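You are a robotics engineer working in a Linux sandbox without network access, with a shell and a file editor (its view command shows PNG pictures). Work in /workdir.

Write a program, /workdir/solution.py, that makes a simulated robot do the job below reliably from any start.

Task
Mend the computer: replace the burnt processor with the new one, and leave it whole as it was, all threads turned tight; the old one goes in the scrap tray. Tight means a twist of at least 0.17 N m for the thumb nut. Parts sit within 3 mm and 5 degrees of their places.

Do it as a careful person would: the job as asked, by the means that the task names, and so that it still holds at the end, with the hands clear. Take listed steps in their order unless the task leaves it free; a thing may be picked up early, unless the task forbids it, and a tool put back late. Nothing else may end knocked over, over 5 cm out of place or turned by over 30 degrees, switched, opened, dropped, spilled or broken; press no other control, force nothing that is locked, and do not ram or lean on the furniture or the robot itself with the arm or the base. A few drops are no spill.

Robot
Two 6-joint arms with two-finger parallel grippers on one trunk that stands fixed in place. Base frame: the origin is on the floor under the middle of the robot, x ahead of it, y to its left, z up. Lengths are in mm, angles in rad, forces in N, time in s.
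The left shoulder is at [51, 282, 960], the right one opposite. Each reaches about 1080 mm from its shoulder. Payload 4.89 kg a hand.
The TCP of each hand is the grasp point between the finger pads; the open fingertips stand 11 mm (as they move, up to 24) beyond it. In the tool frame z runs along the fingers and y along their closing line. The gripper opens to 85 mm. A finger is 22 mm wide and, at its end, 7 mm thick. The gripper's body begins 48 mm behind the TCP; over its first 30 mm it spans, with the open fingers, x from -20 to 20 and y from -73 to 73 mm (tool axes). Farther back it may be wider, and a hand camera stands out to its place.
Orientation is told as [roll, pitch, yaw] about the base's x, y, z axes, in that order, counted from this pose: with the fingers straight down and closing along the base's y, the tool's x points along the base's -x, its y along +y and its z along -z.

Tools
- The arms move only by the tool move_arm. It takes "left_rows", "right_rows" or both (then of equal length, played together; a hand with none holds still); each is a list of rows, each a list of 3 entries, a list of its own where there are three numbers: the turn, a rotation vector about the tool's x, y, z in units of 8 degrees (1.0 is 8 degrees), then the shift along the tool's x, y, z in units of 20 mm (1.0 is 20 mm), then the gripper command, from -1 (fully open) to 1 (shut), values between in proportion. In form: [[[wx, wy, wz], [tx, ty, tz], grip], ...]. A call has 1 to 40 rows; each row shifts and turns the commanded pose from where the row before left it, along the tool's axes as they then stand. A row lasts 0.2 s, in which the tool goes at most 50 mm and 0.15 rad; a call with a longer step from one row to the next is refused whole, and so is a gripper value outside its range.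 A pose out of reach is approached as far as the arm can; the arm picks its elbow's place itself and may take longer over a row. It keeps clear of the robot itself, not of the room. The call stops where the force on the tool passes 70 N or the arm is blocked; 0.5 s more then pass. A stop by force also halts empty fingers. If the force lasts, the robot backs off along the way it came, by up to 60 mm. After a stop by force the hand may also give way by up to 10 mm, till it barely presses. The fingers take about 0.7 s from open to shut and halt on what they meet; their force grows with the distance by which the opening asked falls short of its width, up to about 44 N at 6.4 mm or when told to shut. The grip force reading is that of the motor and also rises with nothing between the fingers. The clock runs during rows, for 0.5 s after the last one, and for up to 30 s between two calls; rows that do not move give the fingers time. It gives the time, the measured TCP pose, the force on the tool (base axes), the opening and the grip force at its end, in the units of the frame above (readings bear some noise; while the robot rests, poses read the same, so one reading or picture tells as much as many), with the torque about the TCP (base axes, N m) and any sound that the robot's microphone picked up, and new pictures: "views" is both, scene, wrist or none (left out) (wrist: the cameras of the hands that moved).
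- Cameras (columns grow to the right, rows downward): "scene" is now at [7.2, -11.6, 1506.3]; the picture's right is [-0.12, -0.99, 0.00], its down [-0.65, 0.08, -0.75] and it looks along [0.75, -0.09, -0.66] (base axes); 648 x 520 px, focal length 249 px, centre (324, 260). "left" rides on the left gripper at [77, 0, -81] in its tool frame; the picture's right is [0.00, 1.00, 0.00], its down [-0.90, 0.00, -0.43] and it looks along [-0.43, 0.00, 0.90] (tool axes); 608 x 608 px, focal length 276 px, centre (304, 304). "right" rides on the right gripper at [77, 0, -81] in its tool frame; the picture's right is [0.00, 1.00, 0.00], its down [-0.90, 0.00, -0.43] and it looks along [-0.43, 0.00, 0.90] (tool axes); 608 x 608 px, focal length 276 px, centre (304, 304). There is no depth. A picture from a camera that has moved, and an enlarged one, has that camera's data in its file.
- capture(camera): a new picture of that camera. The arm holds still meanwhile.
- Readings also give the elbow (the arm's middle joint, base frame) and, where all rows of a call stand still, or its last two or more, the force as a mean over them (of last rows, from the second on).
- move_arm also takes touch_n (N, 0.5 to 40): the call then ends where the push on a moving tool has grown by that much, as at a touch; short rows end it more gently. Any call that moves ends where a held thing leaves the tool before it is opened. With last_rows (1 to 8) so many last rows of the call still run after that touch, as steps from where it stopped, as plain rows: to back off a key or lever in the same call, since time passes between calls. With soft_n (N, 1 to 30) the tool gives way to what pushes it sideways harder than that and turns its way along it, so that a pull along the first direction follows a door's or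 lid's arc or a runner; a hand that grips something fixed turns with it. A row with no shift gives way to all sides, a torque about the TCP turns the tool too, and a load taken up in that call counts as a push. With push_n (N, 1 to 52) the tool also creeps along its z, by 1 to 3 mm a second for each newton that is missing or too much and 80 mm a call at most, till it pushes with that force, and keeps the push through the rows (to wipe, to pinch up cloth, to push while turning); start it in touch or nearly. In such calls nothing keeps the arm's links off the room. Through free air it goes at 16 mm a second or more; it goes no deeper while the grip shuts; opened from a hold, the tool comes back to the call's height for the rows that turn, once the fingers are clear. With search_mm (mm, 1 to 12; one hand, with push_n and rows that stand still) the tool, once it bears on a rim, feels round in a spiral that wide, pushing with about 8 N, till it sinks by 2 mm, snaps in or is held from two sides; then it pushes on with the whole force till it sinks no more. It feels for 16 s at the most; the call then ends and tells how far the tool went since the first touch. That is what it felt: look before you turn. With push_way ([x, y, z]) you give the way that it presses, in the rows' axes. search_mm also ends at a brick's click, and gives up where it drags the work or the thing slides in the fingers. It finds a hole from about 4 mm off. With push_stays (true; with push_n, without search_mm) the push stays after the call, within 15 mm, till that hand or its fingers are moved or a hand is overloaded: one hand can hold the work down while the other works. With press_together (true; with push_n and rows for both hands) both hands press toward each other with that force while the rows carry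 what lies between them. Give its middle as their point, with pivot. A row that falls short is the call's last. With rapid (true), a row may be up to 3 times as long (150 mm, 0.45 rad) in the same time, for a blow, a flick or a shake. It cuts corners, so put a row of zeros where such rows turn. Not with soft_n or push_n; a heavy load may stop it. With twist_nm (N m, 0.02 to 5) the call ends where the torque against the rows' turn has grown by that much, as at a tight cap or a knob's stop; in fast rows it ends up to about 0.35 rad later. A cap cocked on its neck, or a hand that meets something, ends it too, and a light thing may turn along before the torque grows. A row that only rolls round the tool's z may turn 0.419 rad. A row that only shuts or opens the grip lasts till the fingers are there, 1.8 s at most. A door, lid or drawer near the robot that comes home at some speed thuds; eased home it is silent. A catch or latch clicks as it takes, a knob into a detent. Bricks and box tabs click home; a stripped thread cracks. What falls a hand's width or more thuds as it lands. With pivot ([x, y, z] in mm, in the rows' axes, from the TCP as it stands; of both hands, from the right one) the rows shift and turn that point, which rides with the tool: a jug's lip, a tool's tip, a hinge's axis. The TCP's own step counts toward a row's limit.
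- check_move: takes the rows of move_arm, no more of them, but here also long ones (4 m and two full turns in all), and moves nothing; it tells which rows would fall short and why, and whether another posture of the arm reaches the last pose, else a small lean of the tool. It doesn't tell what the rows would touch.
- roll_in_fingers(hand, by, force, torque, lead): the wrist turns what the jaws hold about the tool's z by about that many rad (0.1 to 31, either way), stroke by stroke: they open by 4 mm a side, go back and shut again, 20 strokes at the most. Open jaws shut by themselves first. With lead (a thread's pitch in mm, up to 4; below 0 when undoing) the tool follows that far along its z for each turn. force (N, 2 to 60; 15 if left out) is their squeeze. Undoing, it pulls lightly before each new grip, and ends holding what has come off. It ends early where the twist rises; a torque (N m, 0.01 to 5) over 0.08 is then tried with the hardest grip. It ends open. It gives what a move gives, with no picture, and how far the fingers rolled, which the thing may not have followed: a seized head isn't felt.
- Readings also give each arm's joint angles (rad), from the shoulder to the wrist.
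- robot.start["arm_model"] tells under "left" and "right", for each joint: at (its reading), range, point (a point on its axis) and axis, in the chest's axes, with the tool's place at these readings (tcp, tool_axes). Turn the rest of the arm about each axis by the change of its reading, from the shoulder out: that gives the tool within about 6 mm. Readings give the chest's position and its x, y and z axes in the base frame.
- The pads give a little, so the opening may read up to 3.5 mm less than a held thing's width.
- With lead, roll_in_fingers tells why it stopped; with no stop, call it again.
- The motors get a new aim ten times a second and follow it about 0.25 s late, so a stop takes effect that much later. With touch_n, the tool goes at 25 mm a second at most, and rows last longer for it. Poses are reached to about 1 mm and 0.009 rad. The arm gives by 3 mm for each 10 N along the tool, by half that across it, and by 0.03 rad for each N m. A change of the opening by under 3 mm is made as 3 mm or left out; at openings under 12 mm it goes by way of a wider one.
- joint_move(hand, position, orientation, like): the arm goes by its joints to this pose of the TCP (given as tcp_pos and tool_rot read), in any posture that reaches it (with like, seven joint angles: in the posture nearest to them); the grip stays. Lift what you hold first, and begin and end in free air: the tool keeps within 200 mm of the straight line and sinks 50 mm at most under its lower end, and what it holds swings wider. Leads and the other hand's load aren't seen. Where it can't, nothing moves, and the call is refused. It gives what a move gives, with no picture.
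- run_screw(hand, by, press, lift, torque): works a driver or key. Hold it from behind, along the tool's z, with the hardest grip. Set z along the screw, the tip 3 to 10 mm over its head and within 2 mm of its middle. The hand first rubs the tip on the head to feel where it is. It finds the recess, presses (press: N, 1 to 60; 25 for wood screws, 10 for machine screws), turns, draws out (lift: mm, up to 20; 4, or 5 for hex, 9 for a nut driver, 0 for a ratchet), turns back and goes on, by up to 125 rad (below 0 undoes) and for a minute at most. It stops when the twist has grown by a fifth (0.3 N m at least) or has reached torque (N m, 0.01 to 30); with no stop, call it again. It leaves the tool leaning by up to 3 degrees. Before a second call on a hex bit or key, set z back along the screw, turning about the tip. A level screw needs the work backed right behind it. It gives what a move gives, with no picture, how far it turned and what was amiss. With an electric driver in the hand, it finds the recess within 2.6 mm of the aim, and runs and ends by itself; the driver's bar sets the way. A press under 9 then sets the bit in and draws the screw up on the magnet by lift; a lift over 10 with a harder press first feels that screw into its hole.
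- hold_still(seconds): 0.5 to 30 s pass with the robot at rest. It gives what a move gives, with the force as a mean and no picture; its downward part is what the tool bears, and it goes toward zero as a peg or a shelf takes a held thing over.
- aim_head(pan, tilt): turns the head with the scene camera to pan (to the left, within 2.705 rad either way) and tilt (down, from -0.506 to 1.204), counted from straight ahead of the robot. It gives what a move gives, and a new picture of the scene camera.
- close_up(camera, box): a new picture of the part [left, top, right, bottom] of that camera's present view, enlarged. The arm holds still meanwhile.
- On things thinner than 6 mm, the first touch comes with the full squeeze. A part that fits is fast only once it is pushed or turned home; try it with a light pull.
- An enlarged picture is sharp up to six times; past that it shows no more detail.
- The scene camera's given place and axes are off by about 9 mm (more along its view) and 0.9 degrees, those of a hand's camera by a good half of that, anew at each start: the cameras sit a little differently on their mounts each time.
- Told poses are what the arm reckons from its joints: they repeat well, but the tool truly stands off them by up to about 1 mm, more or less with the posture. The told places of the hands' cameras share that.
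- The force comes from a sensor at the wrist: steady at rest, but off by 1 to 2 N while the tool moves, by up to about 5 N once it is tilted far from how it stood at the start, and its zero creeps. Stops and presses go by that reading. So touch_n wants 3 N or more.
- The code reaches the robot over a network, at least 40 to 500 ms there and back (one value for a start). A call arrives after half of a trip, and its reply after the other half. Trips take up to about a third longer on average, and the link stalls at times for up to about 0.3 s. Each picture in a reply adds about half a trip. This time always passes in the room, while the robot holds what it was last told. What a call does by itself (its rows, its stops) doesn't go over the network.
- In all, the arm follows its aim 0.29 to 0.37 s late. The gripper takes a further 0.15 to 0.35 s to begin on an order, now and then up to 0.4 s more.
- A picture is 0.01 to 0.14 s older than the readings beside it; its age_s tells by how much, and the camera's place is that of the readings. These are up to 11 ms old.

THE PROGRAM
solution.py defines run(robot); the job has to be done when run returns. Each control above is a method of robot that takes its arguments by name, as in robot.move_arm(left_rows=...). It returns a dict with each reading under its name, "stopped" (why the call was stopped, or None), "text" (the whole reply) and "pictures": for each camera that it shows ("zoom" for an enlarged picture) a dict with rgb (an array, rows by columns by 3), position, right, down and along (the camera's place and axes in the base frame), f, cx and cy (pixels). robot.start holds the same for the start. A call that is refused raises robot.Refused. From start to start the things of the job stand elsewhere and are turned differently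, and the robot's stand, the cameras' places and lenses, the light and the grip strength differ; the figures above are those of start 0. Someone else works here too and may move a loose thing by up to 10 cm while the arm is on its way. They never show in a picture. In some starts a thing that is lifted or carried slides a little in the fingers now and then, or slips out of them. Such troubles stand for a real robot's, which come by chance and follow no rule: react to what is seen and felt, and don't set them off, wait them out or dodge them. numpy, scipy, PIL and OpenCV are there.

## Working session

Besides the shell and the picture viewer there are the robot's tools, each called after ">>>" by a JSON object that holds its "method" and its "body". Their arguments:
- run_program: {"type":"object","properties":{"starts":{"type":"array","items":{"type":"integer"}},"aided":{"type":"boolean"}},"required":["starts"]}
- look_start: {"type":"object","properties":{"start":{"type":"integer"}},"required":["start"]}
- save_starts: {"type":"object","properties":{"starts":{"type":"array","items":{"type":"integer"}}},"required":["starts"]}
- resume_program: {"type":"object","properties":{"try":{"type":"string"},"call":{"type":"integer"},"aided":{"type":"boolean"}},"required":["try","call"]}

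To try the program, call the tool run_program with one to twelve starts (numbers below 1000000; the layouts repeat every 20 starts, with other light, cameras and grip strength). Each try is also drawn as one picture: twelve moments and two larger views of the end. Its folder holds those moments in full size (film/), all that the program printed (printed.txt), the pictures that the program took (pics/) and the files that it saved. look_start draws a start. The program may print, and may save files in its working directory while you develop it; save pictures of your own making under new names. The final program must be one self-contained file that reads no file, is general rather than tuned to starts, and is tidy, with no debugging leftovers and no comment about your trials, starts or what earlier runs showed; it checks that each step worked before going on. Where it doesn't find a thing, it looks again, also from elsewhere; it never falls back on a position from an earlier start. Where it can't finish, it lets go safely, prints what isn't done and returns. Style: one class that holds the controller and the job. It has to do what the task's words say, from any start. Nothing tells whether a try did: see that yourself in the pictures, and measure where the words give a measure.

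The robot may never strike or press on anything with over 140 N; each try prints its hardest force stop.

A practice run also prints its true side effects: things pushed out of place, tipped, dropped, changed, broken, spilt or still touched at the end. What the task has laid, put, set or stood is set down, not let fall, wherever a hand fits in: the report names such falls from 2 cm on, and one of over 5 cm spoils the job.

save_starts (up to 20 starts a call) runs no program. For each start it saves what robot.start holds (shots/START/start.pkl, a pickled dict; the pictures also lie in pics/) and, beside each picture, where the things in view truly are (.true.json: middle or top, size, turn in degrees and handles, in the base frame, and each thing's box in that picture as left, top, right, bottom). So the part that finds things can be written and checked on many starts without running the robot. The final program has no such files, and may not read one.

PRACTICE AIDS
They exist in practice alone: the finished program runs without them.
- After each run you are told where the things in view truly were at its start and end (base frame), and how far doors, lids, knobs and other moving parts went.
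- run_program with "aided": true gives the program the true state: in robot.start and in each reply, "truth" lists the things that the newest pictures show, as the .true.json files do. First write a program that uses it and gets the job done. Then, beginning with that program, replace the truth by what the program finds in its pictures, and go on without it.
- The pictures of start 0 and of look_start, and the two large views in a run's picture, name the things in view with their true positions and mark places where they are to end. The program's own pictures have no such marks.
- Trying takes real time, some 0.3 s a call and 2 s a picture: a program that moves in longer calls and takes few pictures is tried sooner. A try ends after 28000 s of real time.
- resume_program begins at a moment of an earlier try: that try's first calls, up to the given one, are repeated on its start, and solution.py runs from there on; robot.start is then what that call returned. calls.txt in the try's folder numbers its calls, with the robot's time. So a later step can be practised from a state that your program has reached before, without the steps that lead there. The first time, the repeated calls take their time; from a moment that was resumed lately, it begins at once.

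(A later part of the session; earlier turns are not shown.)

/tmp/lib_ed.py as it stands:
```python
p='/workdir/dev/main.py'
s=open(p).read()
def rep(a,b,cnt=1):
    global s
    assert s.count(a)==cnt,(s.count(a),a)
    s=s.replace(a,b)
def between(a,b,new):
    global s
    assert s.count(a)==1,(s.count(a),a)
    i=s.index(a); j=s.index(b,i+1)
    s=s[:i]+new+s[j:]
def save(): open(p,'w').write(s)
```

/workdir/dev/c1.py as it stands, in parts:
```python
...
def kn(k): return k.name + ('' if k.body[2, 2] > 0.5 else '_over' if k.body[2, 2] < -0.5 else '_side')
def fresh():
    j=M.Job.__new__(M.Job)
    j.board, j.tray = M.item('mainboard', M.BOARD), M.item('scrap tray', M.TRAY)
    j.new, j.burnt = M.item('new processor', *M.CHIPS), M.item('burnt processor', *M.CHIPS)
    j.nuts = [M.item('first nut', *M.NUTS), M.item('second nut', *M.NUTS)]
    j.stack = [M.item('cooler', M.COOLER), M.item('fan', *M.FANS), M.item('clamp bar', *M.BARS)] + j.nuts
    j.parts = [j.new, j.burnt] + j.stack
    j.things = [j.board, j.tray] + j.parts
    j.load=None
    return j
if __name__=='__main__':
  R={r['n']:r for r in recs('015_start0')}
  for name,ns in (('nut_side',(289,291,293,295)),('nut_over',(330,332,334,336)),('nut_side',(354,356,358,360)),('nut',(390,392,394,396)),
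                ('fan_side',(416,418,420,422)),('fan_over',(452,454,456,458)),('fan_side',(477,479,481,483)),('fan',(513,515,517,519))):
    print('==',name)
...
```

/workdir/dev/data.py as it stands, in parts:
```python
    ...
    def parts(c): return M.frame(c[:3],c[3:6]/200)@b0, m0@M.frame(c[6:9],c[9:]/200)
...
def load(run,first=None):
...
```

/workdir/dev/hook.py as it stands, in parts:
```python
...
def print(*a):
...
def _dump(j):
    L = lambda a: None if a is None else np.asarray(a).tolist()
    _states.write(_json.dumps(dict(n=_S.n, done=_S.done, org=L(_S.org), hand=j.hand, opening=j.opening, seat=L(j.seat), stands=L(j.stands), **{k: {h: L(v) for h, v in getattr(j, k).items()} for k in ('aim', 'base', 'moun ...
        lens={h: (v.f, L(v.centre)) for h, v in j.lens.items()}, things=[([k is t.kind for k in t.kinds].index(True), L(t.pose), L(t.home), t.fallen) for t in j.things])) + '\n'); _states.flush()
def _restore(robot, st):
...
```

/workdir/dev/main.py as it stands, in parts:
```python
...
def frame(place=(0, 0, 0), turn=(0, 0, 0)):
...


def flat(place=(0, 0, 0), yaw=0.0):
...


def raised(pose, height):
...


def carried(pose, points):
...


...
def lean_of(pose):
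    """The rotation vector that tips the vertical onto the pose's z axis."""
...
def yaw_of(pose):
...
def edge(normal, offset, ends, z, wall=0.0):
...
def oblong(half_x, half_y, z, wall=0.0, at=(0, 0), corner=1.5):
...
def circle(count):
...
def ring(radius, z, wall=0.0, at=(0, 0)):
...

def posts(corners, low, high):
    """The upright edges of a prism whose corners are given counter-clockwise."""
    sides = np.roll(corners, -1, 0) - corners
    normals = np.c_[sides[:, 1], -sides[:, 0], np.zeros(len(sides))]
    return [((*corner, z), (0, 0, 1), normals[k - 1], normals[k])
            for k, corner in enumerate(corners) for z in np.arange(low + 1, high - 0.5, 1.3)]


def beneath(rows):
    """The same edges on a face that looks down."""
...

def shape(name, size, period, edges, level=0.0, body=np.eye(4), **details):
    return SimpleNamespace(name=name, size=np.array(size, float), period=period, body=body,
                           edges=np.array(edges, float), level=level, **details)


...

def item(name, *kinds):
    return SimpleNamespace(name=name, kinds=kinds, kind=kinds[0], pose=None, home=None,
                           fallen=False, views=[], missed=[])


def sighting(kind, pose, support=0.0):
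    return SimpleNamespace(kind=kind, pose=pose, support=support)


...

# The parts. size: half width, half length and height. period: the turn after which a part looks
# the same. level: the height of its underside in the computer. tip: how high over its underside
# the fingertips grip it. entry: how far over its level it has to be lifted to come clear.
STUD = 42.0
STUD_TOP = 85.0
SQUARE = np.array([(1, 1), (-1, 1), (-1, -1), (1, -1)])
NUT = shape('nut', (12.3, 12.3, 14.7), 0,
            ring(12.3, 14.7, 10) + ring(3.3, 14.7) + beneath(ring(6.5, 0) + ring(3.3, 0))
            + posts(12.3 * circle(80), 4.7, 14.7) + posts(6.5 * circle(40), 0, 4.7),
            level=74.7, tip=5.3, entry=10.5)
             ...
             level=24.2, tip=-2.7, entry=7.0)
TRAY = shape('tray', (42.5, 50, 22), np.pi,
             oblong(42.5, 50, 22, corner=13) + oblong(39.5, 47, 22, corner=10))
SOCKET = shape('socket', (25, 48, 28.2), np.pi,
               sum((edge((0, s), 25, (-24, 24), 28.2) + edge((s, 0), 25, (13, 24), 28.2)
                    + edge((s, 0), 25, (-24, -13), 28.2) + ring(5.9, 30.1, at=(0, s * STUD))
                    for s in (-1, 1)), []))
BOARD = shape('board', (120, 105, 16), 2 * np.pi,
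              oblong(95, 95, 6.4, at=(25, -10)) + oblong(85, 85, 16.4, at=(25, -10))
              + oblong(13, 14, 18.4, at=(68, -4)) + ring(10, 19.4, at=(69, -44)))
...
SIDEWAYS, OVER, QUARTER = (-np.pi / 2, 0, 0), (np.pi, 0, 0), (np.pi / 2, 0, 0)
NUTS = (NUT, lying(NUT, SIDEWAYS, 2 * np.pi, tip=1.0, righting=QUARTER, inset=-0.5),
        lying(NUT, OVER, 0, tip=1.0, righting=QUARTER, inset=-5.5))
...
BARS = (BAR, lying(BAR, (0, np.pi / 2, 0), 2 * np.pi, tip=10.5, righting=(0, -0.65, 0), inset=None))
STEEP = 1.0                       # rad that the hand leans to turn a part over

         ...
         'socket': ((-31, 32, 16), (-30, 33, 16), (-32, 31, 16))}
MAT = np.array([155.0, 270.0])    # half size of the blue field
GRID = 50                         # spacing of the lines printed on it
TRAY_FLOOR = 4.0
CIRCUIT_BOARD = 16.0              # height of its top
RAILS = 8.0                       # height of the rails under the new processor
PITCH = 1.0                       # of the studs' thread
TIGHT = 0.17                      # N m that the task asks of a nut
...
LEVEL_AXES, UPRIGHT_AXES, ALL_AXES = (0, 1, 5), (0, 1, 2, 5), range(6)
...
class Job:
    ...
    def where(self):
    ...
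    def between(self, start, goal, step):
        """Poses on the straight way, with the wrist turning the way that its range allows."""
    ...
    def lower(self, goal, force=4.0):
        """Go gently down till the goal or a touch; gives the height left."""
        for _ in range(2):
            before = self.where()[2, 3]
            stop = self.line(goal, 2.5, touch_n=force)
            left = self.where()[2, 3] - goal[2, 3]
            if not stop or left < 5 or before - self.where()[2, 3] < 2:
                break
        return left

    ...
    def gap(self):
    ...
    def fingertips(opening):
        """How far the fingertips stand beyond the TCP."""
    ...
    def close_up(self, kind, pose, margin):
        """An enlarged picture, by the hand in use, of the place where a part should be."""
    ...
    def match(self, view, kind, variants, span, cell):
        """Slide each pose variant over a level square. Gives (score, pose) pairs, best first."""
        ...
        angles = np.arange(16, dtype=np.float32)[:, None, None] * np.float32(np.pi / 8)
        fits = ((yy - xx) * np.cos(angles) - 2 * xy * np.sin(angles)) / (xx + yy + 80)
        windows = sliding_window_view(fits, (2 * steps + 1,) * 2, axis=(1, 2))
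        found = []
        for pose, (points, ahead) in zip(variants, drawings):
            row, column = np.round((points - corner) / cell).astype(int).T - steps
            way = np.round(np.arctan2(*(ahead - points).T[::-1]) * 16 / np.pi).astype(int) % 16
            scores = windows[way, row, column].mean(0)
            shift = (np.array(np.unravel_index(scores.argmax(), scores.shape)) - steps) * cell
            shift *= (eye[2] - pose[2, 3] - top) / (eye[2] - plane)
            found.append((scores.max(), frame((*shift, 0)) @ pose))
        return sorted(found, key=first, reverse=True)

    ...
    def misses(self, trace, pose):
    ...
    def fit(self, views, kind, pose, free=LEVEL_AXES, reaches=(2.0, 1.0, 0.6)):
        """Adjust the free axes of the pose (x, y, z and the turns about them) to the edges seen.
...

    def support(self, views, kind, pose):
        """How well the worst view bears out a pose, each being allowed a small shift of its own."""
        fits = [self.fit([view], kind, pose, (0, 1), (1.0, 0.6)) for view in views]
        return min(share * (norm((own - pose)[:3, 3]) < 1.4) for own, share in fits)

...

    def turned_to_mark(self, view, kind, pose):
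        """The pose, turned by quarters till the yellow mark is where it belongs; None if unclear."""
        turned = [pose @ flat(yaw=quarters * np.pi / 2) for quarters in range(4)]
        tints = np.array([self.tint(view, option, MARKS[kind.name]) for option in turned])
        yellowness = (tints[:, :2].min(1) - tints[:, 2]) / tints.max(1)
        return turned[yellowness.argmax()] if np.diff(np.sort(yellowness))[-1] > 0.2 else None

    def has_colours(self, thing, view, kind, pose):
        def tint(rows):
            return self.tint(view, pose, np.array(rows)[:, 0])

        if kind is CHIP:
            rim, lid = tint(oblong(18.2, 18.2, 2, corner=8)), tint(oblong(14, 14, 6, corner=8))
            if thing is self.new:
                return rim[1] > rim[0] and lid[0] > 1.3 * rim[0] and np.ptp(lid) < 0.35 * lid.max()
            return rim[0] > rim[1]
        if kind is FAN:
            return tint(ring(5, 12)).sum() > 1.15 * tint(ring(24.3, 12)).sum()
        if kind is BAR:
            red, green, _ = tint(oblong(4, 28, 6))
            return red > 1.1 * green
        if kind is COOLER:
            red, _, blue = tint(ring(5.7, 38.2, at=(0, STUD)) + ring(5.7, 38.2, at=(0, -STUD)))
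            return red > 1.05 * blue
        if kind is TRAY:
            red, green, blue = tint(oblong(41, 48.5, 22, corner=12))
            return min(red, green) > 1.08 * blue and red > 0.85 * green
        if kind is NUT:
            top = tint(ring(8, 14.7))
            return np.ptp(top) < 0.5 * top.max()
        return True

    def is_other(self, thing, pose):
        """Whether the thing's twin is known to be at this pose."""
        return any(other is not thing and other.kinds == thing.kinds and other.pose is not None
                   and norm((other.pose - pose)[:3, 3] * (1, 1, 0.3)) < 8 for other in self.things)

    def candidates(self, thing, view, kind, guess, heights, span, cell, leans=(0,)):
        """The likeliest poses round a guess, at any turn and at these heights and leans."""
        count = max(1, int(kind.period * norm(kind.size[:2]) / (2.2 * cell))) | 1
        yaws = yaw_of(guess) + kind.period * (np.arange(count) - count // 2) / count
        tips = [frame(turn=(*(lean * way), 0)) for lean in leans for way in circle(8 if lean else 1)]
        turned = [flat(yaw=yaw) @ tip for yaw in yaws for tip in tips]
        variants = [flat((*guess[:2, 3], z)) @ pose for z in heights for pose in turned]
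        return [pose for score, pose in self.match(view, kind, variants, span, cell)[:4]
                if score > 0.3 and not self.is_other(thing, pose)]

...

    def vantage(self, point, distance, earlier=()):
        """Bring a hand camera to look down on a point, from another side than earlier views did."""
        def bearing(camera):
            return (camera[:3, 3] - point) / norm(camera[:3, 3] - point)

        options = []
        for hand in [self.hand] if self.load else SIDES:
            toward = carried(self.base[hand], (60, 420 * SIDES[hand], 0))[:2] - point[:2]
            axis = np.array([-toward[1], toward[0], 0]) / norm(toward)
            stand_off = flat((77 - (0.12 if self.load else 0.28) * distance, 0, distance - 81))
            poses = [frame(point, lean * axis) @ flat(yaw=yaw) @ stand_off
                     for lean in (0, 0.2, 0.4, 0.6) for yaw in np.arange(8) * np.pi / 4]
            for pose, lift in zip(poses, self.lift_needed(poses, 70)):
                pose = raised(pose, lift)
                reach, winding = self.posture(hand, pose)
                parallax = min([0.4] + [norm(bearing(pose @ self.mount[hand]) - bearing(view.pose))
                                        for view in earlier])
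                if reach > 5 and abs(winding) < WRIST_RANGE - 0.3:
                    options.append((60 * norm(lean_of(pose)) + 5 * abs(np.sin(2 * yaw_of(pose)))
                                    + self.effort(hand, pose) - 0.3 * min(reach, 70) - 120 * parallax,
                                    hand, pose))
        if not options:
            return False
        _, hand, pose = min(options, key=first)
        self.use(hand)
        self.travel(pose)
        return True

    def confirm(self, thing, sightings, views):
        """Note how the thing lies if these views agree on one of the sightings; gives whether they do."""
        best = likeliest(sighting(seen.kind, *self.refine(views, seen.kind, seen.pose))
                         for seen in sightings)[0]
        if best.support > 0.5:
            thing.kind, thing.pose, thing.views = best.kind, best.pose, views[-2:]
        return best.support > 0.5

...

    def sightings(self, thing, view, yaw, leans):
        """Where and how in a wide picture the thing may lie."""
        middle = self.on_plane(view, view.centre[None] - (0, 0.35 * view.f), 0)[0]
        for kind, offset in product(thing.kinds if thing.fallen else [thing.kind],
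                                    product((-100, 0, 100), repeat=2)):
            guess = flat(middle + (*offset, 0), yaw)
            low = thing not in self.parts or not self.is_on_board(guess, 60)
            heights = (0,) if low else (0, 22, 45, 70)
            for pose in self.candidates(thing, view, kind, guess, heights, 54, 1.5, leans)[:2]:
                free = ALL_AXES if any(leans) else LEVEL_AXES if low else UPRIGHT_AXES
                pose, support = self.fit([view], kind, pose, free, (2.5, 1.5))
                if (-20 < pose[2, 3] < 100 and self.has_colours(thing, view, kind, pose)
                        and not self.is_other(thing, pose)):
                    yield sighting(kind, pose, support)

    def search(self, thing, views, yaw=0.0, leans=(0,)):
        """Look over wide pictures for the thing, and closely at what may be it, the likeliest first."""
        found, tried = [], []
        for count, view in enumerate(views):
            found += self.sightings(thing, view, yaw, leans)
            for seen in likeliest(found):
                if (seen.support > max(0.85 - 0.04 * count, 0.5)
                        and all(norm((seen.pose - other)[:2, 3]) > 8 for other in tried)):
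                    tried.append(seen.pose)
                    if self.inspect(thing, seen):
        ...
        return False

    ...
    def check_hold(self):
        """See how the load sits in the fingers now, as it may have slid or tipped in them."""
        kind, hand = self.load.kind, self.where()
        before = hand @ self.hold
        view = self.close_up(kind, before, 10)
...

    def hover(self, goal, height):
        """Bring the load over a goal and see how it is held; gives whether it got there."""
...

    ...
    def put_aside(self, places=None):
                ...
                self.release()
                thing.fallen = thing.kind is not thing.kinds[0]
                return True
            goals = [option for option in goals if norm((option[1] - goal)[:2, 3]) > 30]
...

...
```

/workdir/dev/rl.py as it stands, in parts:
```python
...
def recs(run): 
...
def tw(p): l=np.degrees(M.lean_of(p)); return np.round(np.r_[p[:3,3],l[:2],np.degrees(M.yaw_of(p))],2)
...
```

```bash
cd /workdir; cp dev/main.py dev/main_v3.py; python3 - <<'EOF'
exec(open('/tmp/lib_ed.py').read())
rep('''def posts(corners, low, high):''','''def collar(radius, z, wall):
    """A round edge that shows only where its wall does."""
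    return [(point, way, side, side) for point, way, _, side in ring(radius, z, wall) if point[2] == z]


def posts(corners, low, high):''')
between('def shape(name,','def item(name','''def shape(name, size, period, edges, levels=(0,), body=np.eye(4), **details):
    return SimpleNamespace(name=name, size=np.array(size, float), period=period, body=body,
                           edges=np.array(edges, float), levels=np.array(levels), **details)


def part(name, size, period, edges, level, rests=(), **details):
    return shape(name, size, period, edges, (0, CIRCUIT_BOARD, level) + rests, level=level, **details)


def lying(kind, turn, period, more_edges, **details):
    """The shape of a part that has fallen over by this turn; body is the part's pose in it."""
    half = abs(frame(turn=turn)[:3, :3]) @ (kind.size * (1, 1, 0.5))
    body = frame((0, 0, half[2]), turn) @ flat((0, 0, -kind.size[2] / 2))
    edges = np.array(list(kind.edges) + more_edges) @ body[:3, :3].T
    edges[:, 0] += body[:3, 3]
    return shape(kind.name, half * (1, 1, 2), period, edges, kind.levels, body, level=0, entry=0,
                 **details)


''')
between('def sighting(kind','# The parts. size','''def sighting(kind, pose, support=0.0, views=()):
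    """A way in which a thing may lie. Its odds are best if it lies flat on a known level."""
    oddity = 0.08 * (abs(kind.levels - pose[2, 3]).min() > 0.01) + 0.08 * (norm(lean_of(pose)) > 0.01)
    return SimpleNamespace(kind=kind, pose=pose, support=support, odds=support - oddity, views=views)


def likeliest(sightings):
    return sorted(sightings, key=lambda seen: -seen.odds)


MAT = np.array([155.0, 270.0])    # half size of the blue field
GRID = 50                         # spacing of the lines printed on it
TRAY_FLOOR = 4.0
CIRCUIT_BOARD = 16.0              # height of its top
RAILS = 8.0                       # height of the rails under the new processor
STUD = 42.0                       # from the middle of the socket
STUD_TOP = 85.0
SQUARE = np.array([(1, 1), (-1, 1), (-1, -1), (1, -1)])

''')
between('STUD = 42.0\nSTUD_TOP','TRAY = shape','''NUT = part('nut', (12.3, 12.3, 14.7), 0, ring(12.3, 14.7, 10) + ring(3.3, 14.7),
           level=74.7, tip=5.3, entry=10.5)
BAR = part('bar', (8, 52, 6), np.pi,
           oblong(7.95, 51.85, 6, 5) + ring(3.7, 6, at=(0, STUD)) + ring(3.7, 6, at=(0, -STUD)),
           level=68.7, tip=0.3, entry=16.5)
FAN = part('fan', (25, 25, 12), np.pi / 2,
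           oblong(24.95, 24.95, 12, 12) + ring(23.65, 12) + ring(9, 11.6)
           + sum((ring(2.1, 12, at=at) for at in 20.5 * SQUARE), []),
           level=55.8, tip=6.3, entry=6.0)
COOLER = part('cooler', (28, 50, 38.2), np.pi,
              sum((ring(7.5, 38.2, at=(0, s * STUD)) + ring(3.55, 38.2, at=(0, s * STUD))
                   + edge((s, 0), 27.45, (-19, 19), 31.2) + edge((0, s), 26.9, (-19, 19), 31.2)
                   for s in (-1, 1)), []),
              level=30.3, tip=11.0, entry=55.0)
CHIP = part('chip', (20, 20, 6), np.pi / 2, oblong(20, 20, 1.9, 1.7) + oblong(16.4, 16.4, 6),
            level=24.2, rests=(TRAY_FLOOR, RAILS), tip=-2.7, entry=7.0)
''')
between('NUTS = (NUT, lying','STEEP = 1.0','''NECK = collar(7, -0.2, 4.9) + beneath(ring(3.3, -0.2))
STRUTS = beneath(ring(23.65, 0) + ring(10.4, 0.5) + sum((ring(2.1, 0, at=at) for at in 20.5 * SQUARE), []))
NUTS = (NUT,
        lying(NUT, SIDEWAYS, 2 * np.pi, NECK + posts(12.4 * circle(80), 4.7, 14.7) + posts(7 * circle(40), 0, 4),
              tip=1.0, righting=QUARTER, inset=-0.5),
        lying(NUT, OVER, 0, NECK + collar(7, 4.7, 4.9), tip=1.0, righting=QUARTER, inset=-5.5))
FANS = (FAN,
        lying(FAN, SIDEWAYS, 2 * np.pi, posts(24.95 * SQUARE, 0, 12), tip=14.0, righting=QUARTER, inset=1.0),
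        lying(FAN, OVER, np.pi / 2, STRUTS, tip=1.0, righting=QUARTER, inset=-8.0))
CHIPS = (CHIP, lying(CHIP, OVER, np.pi / 2, [], tip=-0.5, righting=(1.85, 0, 0), inset=2.0))
BARS = (BAR, lying(BAR, (0, np.pi / 2, 0), 2 * np.pi, posts(SQUARE * (7.95, 51.85), 1, 6),
                   tip=10.5, righting=(0, -0.65, 0), inset=None))
''')
between("MAT = np.array([155.0, 270.0])    # half size of the blue field\nGRID = 50                         # spacing of the lines printed on it\nTRAY_FLOOR = 4.0\nCIRCUIT_BOARD = 16.0              # height of its top\nRAILS = 8.0                       # height of the rails under the new processor\nPITCH","PITCH = 1.0","")
s=s.replace("def part(name, size","def piece(name, size").replace("NUT = part('nut', (12.3, 12.3, 14.7), 0, ring(12.3, 14.7, 10) + ring(3.3, 14.7),\n           level","NUT = piece('nut', (12.3, 12.3, 14.7), 0, ring(12.3, 14.7, 10) + ring(3.3, 14.7),\n            level")
import re
for nm in ('BAR','FAN','COOLER','CHIP'):
    i=s.index("\n%s = part("%nm); j=s.index("entry=",i)
    blk=s[i+1:j].replace(" = part("," = piece(").replace("\n","\n ")
    s=s[:i+1]+blk+s[j:]

# match: two peaks a variant
rep('''            shift = (np.array(np.unravel_index(scores.argmax(), scores.shape)) - steps) * cell
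            shift *= (eye[2] - pose[2, 3] - top) / (eye[2] - plane)
            found.append((scores.max(), frame((*shift, 0)) @ pose))
''','''            for _ in range(2):
                peak = np.array(np.unravel_index(scores.argmax(), scores.shape))
                shift = (peak - steps) * cell * (eye[2] - pose[2, 3] - top) / (eye[2] - plane)
                found.append((scores.max(), flat((*shift, 0)) @ pose))
                scores[tuple(map(slice, np.maximum(peak - 8, 0), peak + 9))] = 0
''')
between('    def support(self, views','    def turned_to_mark','''    def judged(self, views, kind, pose):
        """A sighting with the support of its worst view, each view being allowed a small shift."""
        fits = [self.fit([view], kind, pose, (0, 1), (1.0, 0.6)) for view in views]
        return sighting(kind, pose, min(share * (norm((own - pose)[:3, 3]) < 1.4) for own, share in fits), views)

    def refine(self, views, kind, pose):
        """Fit a pose: flat and on a known level, unless the views clearly show it otherwise."""
        upright = flat(pose[:3, 3], yaw_of(pose))
        if kind in (BOARD, SOCKET):
            return self.judged(views, kind, self.fit(views, kind, raised(upright, -pose[2, 3]))[0])
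        floating = self.fit(views, kind, upright, UPRIGHT_AXES)[0]
        leaning = self.fit(views, kind, pose, ALL_AXES)[0]
        poses = [floating] + [leaning] * int(norm(lean_of(leaning)) > 0.06)
        for start, slack in ((floating, 1.5),) if len(views) > 1 else ((floating, 3.0), (upright, 3.0)):
            step = min(kind.levels - start[2, 3], key=abs)
            if abs(step) < slack:
                poses.append(self.fit(views, kind, raised(start, step))[0])
        return likeliest(self.judged(views, kind, pose) for pose in poses)[0]

    def ranged(self, seen, view):
        """The pose on a sighting's line of sight that a second view bears out best."""
        def agreement(pose):
            trace = self.trace(view, seen.kind, pose, 1.0)
            return (abs(self.misses(trace, pose)) < 0.7).sum() / trace.tried

        if seen.odds == seen.support:
            return seen.pose
        ray = (seen.views[0].pose - seen.pose)[:3, 3]
        return max((flat(ray * rise / ray[2]) @ seen.pose for rise in np.arange(-12, 13, 1.5)), key=agreement)

''')
between('    def has_colours(self','    def is_other(self','''    def has_colours(self, thing, view, kind, pose):
        def tint(rows):
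            return self.tint(view, body, np.array(rows)[:, 0])

        body = pose @ kind.body
        eye = carried(inv(body), view.pose[:3, 3])
        facing = eye[2] / norm(eye)
        if kind.name == 'chip':
            rim, lid = tint(oblong(18.2, 18.2, 2, corner=8)), tint(oblong(14, 14, 6, corner=8))
            if facing < 0.3:
                return True
            if thing is self.new:
                return rim[1] > rim[0] and lid[0] > 1.3 * rim[0] and np.ptp(lid) < 0.35 * lid.max()
            return rim[0] > rim[1]
        if kind.name == 'fan':
            z = 12 * (facing > 0)
            hub, casing = tint(ring(5, z)), tint(ring(24.3, z))
            return (np.ptp(casing) < 0.3 * casing.max() + 15
                    and (abs(facing) < 0.2 or (hub.sum() > 1.15 * casing.sum()) == (facing > 0)))
        if kind.name == 'bar':
            red, green, _ = tint(oblong(4, 28, 6) if facing > 0.5 else oblong(0.5, 28, 3.5))
            return red > 1.1 * green
        if kind.name == 'nut':
            steel = tint(ring(8, 14.7) if facing > 0.5 else ring(9.5, 4.7) if facing < -0.5 else ring(5, 9.7))
            return np.ptp(steel) < 0.5 * steel.max()
        if kind is COOLER:
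            red, _, blue = tint(ring(5.7, 38.2, at=(0, STUD)) + ring(5.7, 38.2, at=(0, -STUD)))
            return red > 1.05 * blue
        if kind is TRAY:
            red, green, blue = tint(oblong(41, 48.5, 22, corner=12))
            return min(red, green) > 1.08 * blue and red > 0.85 * green
        return True

    def may_be(self, thing, seen):
        return (-15 < seen.pose[2, 3] < STUD_TOP + 15 and not self.is_other(thing, seen.pose)
                and all(self.has_colours(thing, view, seen.kind, seen.pose) for view in seen.views))

''')
between('        return [pose for score, pose in self.match(view, kind, variants, span, cell)[:4]','    def vantage(self','''        poses = []
        for score, pose in self.match(view, kind, variants, span, cell):
            alike = sum(norm((pose - other)[:2, 3]) < 10 for other in poses)
            if score > 0.3 and len(poses) < 4 and alike < 3 and not self.is_other(thing, pose):
                poses.append(pose)
        return poses

    def best_fit(self, thing, view, kind, poses):
        """The best sighting, in a list, that the view bears out from one of these poses."""
        found = []
        for pose in poses:
            if norm(lean_of(pose)) > 0.1:
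                pose = self.fit([view], kind, pose, ALL_AXES, (4.0, 2.0))[0]
            elif pose[2, 3] not in kind.levels:
                pose = self.fit([view], kind, pose, UPRIGHT_AXES, (2.0, 1.2))[0]
            seen = self.refine([view], kind, pose)
            if seen.support > 0.6 and self.may_be(thing, seen):
                found.append(seen)
                if seen.odds > 0.75:
                    break
        return likeliest(found)[:1]

    def recognise(self, thing, view, guess):
        """The ways in which the thing may lie near the guess in a close view."""
        anywhere = np.arange(-7, STUD_TOP + 10, 12) if thing in self.parts else [0]
        stages = [[(guess.kind, [guess.pose[2, 3]], 14, 1.2 if thing is self.board else 0.7)],
                  [(thing.kind, anywhere, 32, 1.2)]]
        if thing.fallen:
            stages = [stages[0] + [(kind, (0, CIRCUIT_BOARD), 40, 1.0) for kind in thing.kinds],
                      [(kind, anywhere, 40, 1.2) for kind in thing.kinds],
                      [(kind, anywhere[1::2], 40, 1.5, (0.3, 0.6)) for kind in thing.kinds]]
        found = []
        for searches in stages:
            for kind, *search in searches:
                found += self.best_fit(thing, view, kind, self.candidates(thing, view, kind, guess.pose, *search))
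            if any(seen.odds > 0.72 for seen in found):
                break
        for seen in found:
            if thing is self.new and seen.kind is CHIP:
                seen.pose = self.turned_to_mark(view, CHIP, seen.pose)
        return [seen for seen in found if seen.pose is not None]

''')
between('    def confirm(self, thing','    def sightings(self','''    def confirm(self, thing, sightings, least):
        """Note how the thing lies, if one of these sightings has enough support; gives whether so."""
        for seen in likeliest(sightings)[:1]:
            if seen.support > least:
                thing.kind, thing.pose, thing.views = seen.kind, seen.pose, seen.views[-2:]
                thing.fallen &= seen.kind is not thing.kinds[0] or seen.odds < seen.support
                return True
        return False

    def is_still_there(self, thing):
        views = thing.views + [self.close_up(thing.kind, thing.pose, 6)]
        return self.confirm(thing, [self.refine(views, thing.kind, thing.pose)], 0.5)

    def inspect(self, thing, guess, looks=1):
        """Look closely at where the thing should be, till views from two sides agree on its pose."""
        taken, found = [], []
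        while len(taken) < (5 if found else looks):
            middle = (25, -10, 16) if thing is self.board else (0, 0, guess.kind.size[2])
            if not self.vantage(carried(guess.pose, middle), 260 if thing is self.board else 180, taken):
                break
            view = self.close_up(guess.kind, guess.pose, 45 if thing.fallen else 10 if found else 26)
            latest = self.recognise(thing, view, guess)
            pairs = [self.refine([seen.views[0], other], seen.kind, self.ranged(seen, other))
                     for seen, other in [*product(found, [view]), *product(latest, taken[-1:])]]
            if self.confirm(thing, [seen for seen in pairs if self.may_be(thing, seen)], 0.6):
                return True
            taken.append(view)
            found = likeliest(found + latest)[:6]
            guess = found[0] if found else guess
        return False

''')
rep('''                pose, support = self.fit([view], kind, pose, free, (2.5, 1.5))
                if (-20 < pose[2, 3] < 100 and self.has_colours(thing, view, kind, pose)
                        and not self.is_other(thing, pose)):
                    yield sighting(kind, pose, support)
''','''                seen = sighting(kind, *self.fit([view], kind, pose, free, (2.5, 1.5)), [view])
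                if self.may_be(thing, seen):
                    yield seen
''')
rep("if (seen.support > max(0.85 - 0.04 * count, 0.5)","if (seen.odds > max(0.85 - 0.04 * count, 0.5)")
between('        kind, hand = self.load.kind, self.where()\n        before = hand @ self.hold','    def hover(self','''        kind = self.load.kind
        view = self.close_up(kind, self.where() @ self.hold, 10)
        view.pose = self.mount[self.hand]
        pad = flat((0, 0, 6 - self.fingertips(self.gap())))
        slid = [pad @ frame((0, 0, drop), (0, pitch, 0)) @ inv(pad) @ self.hold
                for drop in np.arange(-12, 3, 2.0) for pitch in np.arange(-0.6, 0.61, 0.06)]
        hold, support = self.fit([view], kind, self.hold, UPRIGHT_AXES)
        for _, start in [(support, hold)] + self.match(view, kind, slid, 12, 0.6)[:3]:
            other, rival = self.fit([view], kind, start, ALL_AXES)
            tipping = lean_of(inv(other) @ self.hold)
            if norm(tipping) < 0.06:
                other, rival = self.fit([view], kind, other @ frame(turn=tipping), UPRIGHT_AXES)
            if rival > support + 0.07:
                hold, support = other, rival
        if support > 0.5:
            self.hold = hold

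''')
rep('''                thing.fallen = thing.kind is not thing.kinds[0]
''','')
save()
EOF
sed -n 95,200p dev/main.py
```

```text
    normals = circle(int(10 + 3 * radius))
    return rim(at + radius * normals, normals, z, wall)


def collar(radius, z, wall):
    """A round edge that shows only where its wall does."""
    return [(point, way, side, side) for point, way, _, side in ring(radius, z, wall) if point[2] == z]


def posts(corners, low, high):
    """The upright edges of a prism whose corners are given counter-clockwise."""
    sides = np.roll(corners, -1, 0) - corners
    normals = np.c_[sides[:, 1], -sides[:, 0], np.zeros(len(sides))]
    return [((*corner, z), (0, 0, 1), normals[k - 1], normals[k])
            for k, corner in enumerate(corners) for z in np.arange(low + 1, high - 0.5, 1.3)]


def beneath(rows):
    """The same edges on a face that looks down."""
    return list(np.array(rows) * ((1, 1, 1), (1, 1, 1), (1, 1, -1), (1, 1, -1)))


def shape(name, size, period, edges, levels=(0,), body=np.eye(4), **details):
    return SimpleNamespace(name=name, size=np.array(size, float), period=period, body=body,
                           edges=np.array(edges, float), levels=np.array(levels), **details)


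def piece(name, size, period, edges, level, rests=(), **details):
    return shape(name, size, period, edges, (0, CIRCUIT_BOARD, level) + rests, level=level, **details)


def lying(kind, turn, period, more_edges, **details):
    """The shape of a part that has fallen over by this turn; body is the part's pose in it."""
    half = abs(frame(turn=turn)[:3, :3]) @ (kind.size * (1, 1, 0.5))
    body = frame((0, 0, half[2]), turn) @ flat((0, 0, -kind.size[2] / 2))
    edges = np.array(list(kind.edges) + more_edges) @ body[:3, :3].T
    edges[:, 0] += body[:3, 3]
    return shape(kind.name, half * (1, 1, 2), period, edges, kind.levels, body, level=0, entry=0,
                 **details)


def item(name, *kinds):
    return SimpleNamespace(name=name, kinds=kinds, kind=kinds[0], pose=None, home=None,
                           fallen=False, views=[], missed=[])


def sighting(kind, pose, support=0.0, views=()):
    """A way in which a thing may lie. Its odds are best if it lies flat on a known level."""
    oddity = 0.08 * (abs(kind.levels - pose[2, 3]).min() > 0.01) + 0.08 * (norm(lean_of(pose)) > 0.01)
    return SimpleNamespace(kind=kind, pose=pose, support=support, odds=support - oddity, views=views)


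def likeliest(sightings):
    return sorted(sightings, key=lambda seen: -seen.odds)


MAT = np.array([155.0, 270.0])    # half size of the blue field
GRID = 50                         # spacing of the lines printed on it
TRAY_FLOOR = 4.0
CIRCUIT_BOARD = 16.0              # height of its top
RAILS = 8.0                       # height of the rails under the new processor
STUD = 42.0                       # from the middle of the socket
STUD_TOP = 85.0
SQUARE = np.array([(1, 1), (-1, 1), (-1, -1), (1, -1)])

# The parts. size: half width, half length and height. period: the turn after which a part looks
# the same. level: the height of its underside in the computer. tip: how high over its underside
# the fingertips grip it. entry: how far over its level it has to be lifted to come clear.
NUT = piece('nut', (12.3, 12.3, 14.7), 0, ring(12.3, 14.7, 10) + ring(3.3, 14.7),
            level=74.7, tip=5.3, entry=10.5)
BAR = piece('bar', (8, 52, 6), np.pi,
            oblong(7.95, 51.85, 6, 5) + ring(3.7, 6, at=(0, STUD)) + ring(3.7, 6, at=(0, -STUD)),
            level=68.7, tip=0.3, entry=16.5)
FAN = piece('fan', (25, 25, 12), np.pi / 2,
            oblong(24.95, 24.95, 12, 12) + ring(23.65, 12) + ring(9, 11.6)
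            + sum((ring(2.1, 12, at=at) for at in 20.5 * SQUARE), []),
            level=55.8, tip=6.3, entry=6.0)
COOLER = piece('cooler', (28, 50, 38.2), np.pi,
               sum((ring(7.5, 38.2, at=(0, s * STUD)) + ring(3.55, 38.2, at=(0, s * STUD))
                    + edge((s, 0), 27.45, (-19, 19), 31.2) + edge((0, s), 26.9, (-19, 19), 31.2)
                    for s in (-1, 1)), []),
               level=30.3, tip=11.0, entry=55.0)
CHIP = piece('chip', (20, 20, 6), np.pi / 2, oblong(20, 20, 1.9, 1.7) + oblong(16.4, 16.4, 6),
             level=24.2, rests=(TRAY_FLOOR, RAILS), tip=-2.7, entry=7.0)
TRAY = shape('tray', (42.5, 50, 22), np.pi,
             oblong(42.5, 50, 22, corner=13) + oblong(39.5, 47, 22, corner=10))
SOCKET = shape('socket', (25, 48, 28.2), np.pi,
               sum((edge((0, s), 25, (-24, 24), 28.2) + edge((s, 0), 25, (13, 24), 28.2)
                    + edge((s, 0), 25, (-24, -13), 28.2) + ring(5.9, 30.1, at=(0, s * STUD))
                    for s in (-1, 1)), []))
BOARD = shape('board', (120, 105, 16), 2 * np.pi,
              oblong(95, 95, 6.4, at=(25, -10)) + oblong(85, 85, 16.4, at=(25, -10))
              + oblong(13, 14, 18.4, at=(68, -4)) + ring(10, 19.4, at=(69, -44)))

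# How parts may lie after a fall. righting: the turn that brings them back toward upright.
# inset: where along their y the fingertips grip them for it, if the hand has to lean far over.
SIDEWAYS, OVER, QUARTER = (-np.pi / 2, 0, 0), (np.pi, 0, 0), (np.pi / 2, 0, 0)
NECK = collar(7, -0.2, 4.9) + beneath(ring(3.3, -0.2))
STRUTS = beneath(ring(23.65, 0) + ring(10.4, 0.5) + sum((ring(2.1, 0, at=at) for at in 20.5 * SQUARE), []))
NUTS = (NUT,
        lying(NUT, SIDEWAYS, 2 * np.pi, NECK + posts(12.4 * circle(80), 4.7, 14.7) + posts(7 * circle(40), 0, 4),
              tip=1.0, righting=QUARTER, inset=-0.5),
        lying(NUT, OVER, 0, NECK + collar(7, 4.7, 4.9), tip=1.0, righting=QUARTER, inset=-5.5))
FANS = (FAN,
        lying(FAN, SIDEWAYS, 2 * np.pi, posts(24.95 * SQUARE, 0, 12), tip=14.0, righting=QUARTER, inset=1.0),
        lying(FAN, OVER, np.pi / 2, STRUTS, tip=1.0, righting=QUARTER, inset=-8.0))
```

```bash
cd /workdir; sed -i 's/L(t.home), t.fallen)/L(t.home), bool(t.fallen))/' dev/hook.py; python3 - <<'EOF'
exec(open('/workdir/dev/rl.py').read())
R=recs('014_start1')
print([(r['n'],r['kind'],r.get('caller'),r['load']) for r in R][20:70])
r=R[40]; print(r.keys()); print(r['truth'][:3], r['org'])
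EOF
```

```text
[(47, None, 'calibrate', None), (49, None, 'calibrate', None), (51, None, 'calibrate', None), (53, 'board', 'inspect', None), (56, 'board', 'inspect', None), (58, 'chip', 'inspect', None), (61, 'chip', 'inspect', None), (63, 'chip', 'inspect', None), (66, 'tray', 'inspect', None), (68, 'tray', 'inspect', None), (70, 'nut', 'inspect', None), (72, 'nut', 'inspect', None), (74, 'nut', 'grip', None), (119, 'nut', 'check_hold', 'second nut'), (125, 'nut', 'inspect', None), (127, 'nut', 'inspect', None), (129, 'nut', 'grip', None), (174, 'nut', 'check_hold', 'first nut'), (180, 'bar', 'inspect', None), (182, 'bar', 'inspect', None), (184, 'bar', 'grip', None), (192, 'bar', 'check_hold', 'clamp bar'), (198, 'fan', 'inspect', None), (200, 'fan', 'inspect', None), (203, 'fan', 'grip', None), (211, 'fan', 'check_hold', 'fan'), (217, 'cooler', 'inspect', None), (219, 'cooler', 'inspect', None), (221, 'cooler', 'grip', None), (229, 'cooler', 'check_hold', 'cooler'), (235, 'tray', 'inspect', None), (237, 'tray', 'inspect', None), (239, 'chip', 'inspect', None), (241, 'chip', 'inspect', None), (243, 'chip', 'grip', None), (251, 'chip', 'check_hold', 'burnt processor'), (252, 'tray', 'into_tray', 'burnt processor'), (259, 'tray', 'inspect', None), (261, 'tray', 'inspect', None), (263, 'chip', 'inspect', None), (265, 'chip', 'inspect', None), (267, 'socket', 'inspect', None), (269, 'socket', 'inspect', None), (272, 'chip', 'inspect', None), (274, 'chip', 'inspect', None), (277, 'chip', 'grip', None), (285, 'chip', 'check_hold', 'new processor'), (291, 'chip', 'inspect', None), (293, 'chip', 'inspect', None), (296, 'cooler', 'inspect', None)]
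dict_keys(['n', 'what', 'hand', 'kind', 'guess', 'pose', 'f', 'centre', 'where', 'load', 'truth', 'org', 'caller', 'run', 'file'])
[{'name': 'new processor', 'centre': [905.0, 150.0, 760.0], 'size': [40.0, 40.0, 6.0], 'yaw': -90.0, 'tilt': 0, 'foot_top_z': [757.0, 763.0]}, {'name': 'copper cooler', 'centre': [755.0, -20.0, 798.0], 'size': [100.0, 56.0, 38.0], 'yaw': -90.0, 'tilt': 0, 'foot_top_z': [779.0, 818.0]}, {'name': 'cooler fan', 'centre': [755.0, -20.0, 811.0], 'size': [50.0, 50.0, 12.0], 'yaw': -90.0, 'tilt': 0, 'foot_top_z': [805.0, 817.0]}] [815.4, -20.0, 749.0]
```

```bash
cd /workdir; cat > dev/reg.py <<'EOF'
"""reg.py RUN... : replay inspect on recorded pictures"""
exec(open('/workdir/dev/c1.py').read().split("if __name__")[0])
ALL={kn(k):k for k in M.NUTS+M.FANS+M.CHIPS+M.BARS+(M.COOLER,M.TRAY,M.SOCKET,M.BOARD)}
TN={'nut':'nut','bar':'bar','fan':'fan','cooler':'copper','tray':'scrap tray','chip':'processor'}
def truth(r,name,pose):
    c=[t for t in r['truth'] if TN.get(name,'??') in t['name'] and 'centre' in t]
    if not c: return None
    t=min(c,key=lambda t:norm(np.array(t['centre'])-r['org']-pose[:3,3])); return t
def groups(run):
    out=[]
    for r in recs(run):
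        if r['caller']!='inspect': out.append([]); continue
        if out and out[-1] and out[-1][-1]['kind'].split('_')[0]==r['kind'].split('_')[0] and norm(np.array(out[-1][-1]['guess'])[:2,3]-np.array(r['guess'])[:2,3])<45: out[-1].append(r)
        else: out.append([r])
    return [g for g in out if g]
def replay(g,fallen=False,guess=None,verbose=False):
    j=fresh(); k=ALL[g[0]['kind']]; gp=np.array(g[0]['guess']) if guess is None else guess
    t=truth(g[-1],k.name,gp)
    th={'nut':j.nuts[0],'bar':j.stack[2],'fan':j.stack[1],'cooler':j.stack[0],'tray':j.tray,'board':j.board,'socket':M.item('socket',M.SOCKET),
        'chip':j.new if t and 'new' in t['name'] else j.burnt}[k.name]
    th.fallen=fallen and th in j.parts
    it=iter(g); cur=[None]
    def vantage(*a):
        cur[0]=next(it,None); return cur[0] is not None
    j.vantage=vantage; j.close_up=lambda *a: view(cur[0])
    if verbose:
        old=j.confirm; orec=j.recognise
        def rec_(a,b,c):
            r=orec(a,b,c); print('   rec',b.n,[(kn(s.kind),tw(s.pose).round(1).tolist(),round(float(s.support),2)) for s in r]); return r
        def conf(a,ss,l):
            for s in M.likeliest(ss)[:5]: print('      ',kn(s.kind),tw(s.pose),round(s.support,2),round(s.odds,2),[v.n for v in s.views])
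            return old(a,ss,l)
        j.confirm=conf; j.recognise=rec_
    sup=[0]; old2=j.confirm
    def c2(a,ss,l):
        if ss: sup[0]=M.likeliest(ss)[0].support
        return old2(a,ss,l)
    j.confirm=c2
    t0=time.time(); ok=j.inspect(th,M.sighting(th.kinds[0] if guess is not None else k,gp),len(g)); dt=time.time()-t0
    err=None
    if ok:
        t=truth(g[-1],k.name,th.pose)
        if t: err=np.r_[M.carried(th.pose,(0,0,th.kind.size[2]/2))[:2]-(np.array(t['centre'])-g[-1]['org'])[:2],th.pose[2,3]-(t['foot_top_z'][0]-749)]
    return ok,th,sup[0],err,dt,t
if __name__=='__main__':
    fallen='-f' in sys.argv
    for run in [a for a in sys.argv[1:] if a[0]!='-']:
        sups={}
        for g in groups(run):
            ok,th,sup,err,dt,t=replay(g,fallen)
            if ok: sups.setdefault(th.kind.name,[]).append(round(float(sup),2))
            if not ok or sup<0.68 or (err is not None and (abs(err[:2]).max()>1.6 or abs(err[2])>1.5 and th is not None and th.kind.name!='tray')) or norm(M.lean_of(th.pose))>0 or th.kind is not th.kinds[0]:
                print(run,[r['n'] for r in g],th.name,ok,kn(th.kind),None if th.pose is None else tw(th.pose),round(sup,2),None if err is None else err.round(1),'%.1fs'%dt, t and t['tilt'],flush=True)
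        print(run,{k:(min(v),np.median(v)) for k,v in sups.items()},flush=True)
EOF
cat > dev/c2.py <<'EOF'
exec(open('/workdir/dev/reg.py').read().split("if __name__=='__main__':\n    fallen")[0])
R={r['n']:r for r in recs('015_start0')}
for name,ns in (('nut_side',(289,291,293,295)),('nut_over',(330,332,334,336)),('nut_side',(354,356,358,360)),('nut',(390,392,394,396)),
                ('fan_side',(416,418,420,422)),('fan_over',(452,454,456,458)),('fan_side',(477,479,481,483)),('fan',(513,515,517,519))):
    print('==',name)
    for k in range(4):
        g=[R[n] for n in ns[k:]+ns[:k]]; gp=np.array(g[0]['guess'])
        ok,th,sup,err,dt,t=replay(g,True,M.flat((gp[0,3]+9,gp[1,3]-12,70),0.3),'-v' in sys.argv)
        print(ok,kn(th.kind),ok and tw(th.pose),round(sup,2),[v.n for v in th.views],'%.1fs'%dt,flush=True)
EOF
(python3 dev/c2.py > /tmp/c2.txt 2>&1 &) ; python3 dev/reg.py 014_start0 014_start1; cat /tmp/c2.txt
```

```text
Traceback (most recent call last):
  File "/workdir/dev/reg.py", line 50, in <module>
    ok,th,sup,err,dt,t=replay(g,fallen)
                       ~~~~~~^^^^^^^^^^
  File "/workdir/dev/reg.py", line 18, in replay
    t=truth(g[-1],k.name,gp)
  File "/workdir/dev/reg.py", line 8, in truth
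    t=min(c,key=lambda t:norm(np.array(t['centre'])-r['org']-pose[:3,3])); return t
  File "/workdir/dev/reg.py", line 8, in <lambda>
    t=min(c,key=lambda t:norm(np.array(t['centre'])-r['org']-pose[:3,3])); return t
                              ~~~~~~~~~~~~~~~~~~~~~^~~~~~~~~
TypeError: unsupported operand type(s) for -: 'float' and 'NoneType'
```

```bash
cd /workdir; sed -i "s/    if not c: return None/    if not c or r['org'] is None: return None/" dev/reg.py; python3 dev/reg.py 014_start0 014_start1; cat /tmp/c2.txt
```

```text
014_start0 [56, 59] burnt processor False chip None 0 None 3.6s None
014_start0 [271, 274] burnt processor False chip None 0 None 4.8s None
014_start0 [292, 294] burnt processor False chip None 0 None 4.1s None
014_start0 [312, 315] burnt processor False chip None 0 None 3.7s None
014_start0 {'board': (0.84, np.float64(0.845)), 'tray': (0.89, np.float64(0.9)), 'nut': (0.83, np.float64(0.89)), 'bar': (0.86, np.float64(0.9)), 'fan': (0.9, np.float64(0.97)), 'cooler': (0.84, np.float64(0.86)), 'chip': (0.94, np.float64(0.98)), 'socket': (0.92, np.float64(0.92))}
014_start1 [58] new processor False chip None 0 None 0.8s 0
014_start1 [66, 68] scrap tray True tray [  97.86 -189.34    0.      0.      0.     -0.07] 0.75 [-1.7  0.7  0. ] 1.7s 0
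014_start1 [272, 274] new processor True chip [ 90.5  168.79   6.38   0.     0.    -0.03] 0.65 [ 0.9 -1.2 -1.6] 1.0s 0
014_start1 [326, 328] fan False fan None 0 None 1.0s 0
014_start1 {'board': (0.86, np.float64(0.86)), 'chip': (0.65, np.float64(0.935)), 'tray': (0.75, np.float64(0.96)), 'nut': (0.78, np.float64(0.905)), 'bar': (0.85, np.float64(0.96)), 'fan': (0.89, np.float64(0.9)), 'cooler': (0.81, np.float64(0.81)), 'socket': (0.95, np.float64(0.95))}
== nut_side
True nut_side [  -9.76 -171.39    0.      0.      0.    135.88] 0.76 [289, 291] 7.4s
True nut_side [  -9.84 -171.64    0.      0.      0.    136.4 ] 0.79 [289, 295] 23.4s
True nut_side [  -9.84 -171.64    0.      0.      0.    136.4 ] 0.79 [289, 295] 15.4s
True nut_side [  -9.84 -171.64    0.      0.      0.    136.4 ] 0.79 [289, 295] 7.3s
== nut_over
True nut_over [  -9.58 -170.73    0.      0.      0.     17.19] 0.8 [330, 332] 3.2s
True nut_over [  -9.68 -170.65    0.      0.      0.     17.19] 0.84 [332, 334] 2.8s
True nut_over [  -9.81 -170.75    0.      0.      0.     17.19] 0.86 [334, 336] 3.3s
True nut_over [  -9.84 -170.78    0.      0.      0.     17.19] 0.8 [336, 330] 3.8s
== nut_side
True nut_side [ -10.1  -170.6     0.      0.      0.     -0.13] 0.82 [356, 354] 7.9s
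True nut_side [ -10.49 -170.42    0.      0.      0.      0.19] 0.85 [356, 358] 2.5s
True nut_side [ -10.11 -170.36   -1.64    0.      0.      1.55] 0.86 [360, 358] 2.8s
True nut_side [ -10.02 -170.27   -1.83    0.      0.      0.04] 0.8 [354, 360] 2.1s
== nut
True nut [ -10.11 -171.08    0.      0.      0.     17.19] 0.87 [390, 392] 3.5s
```

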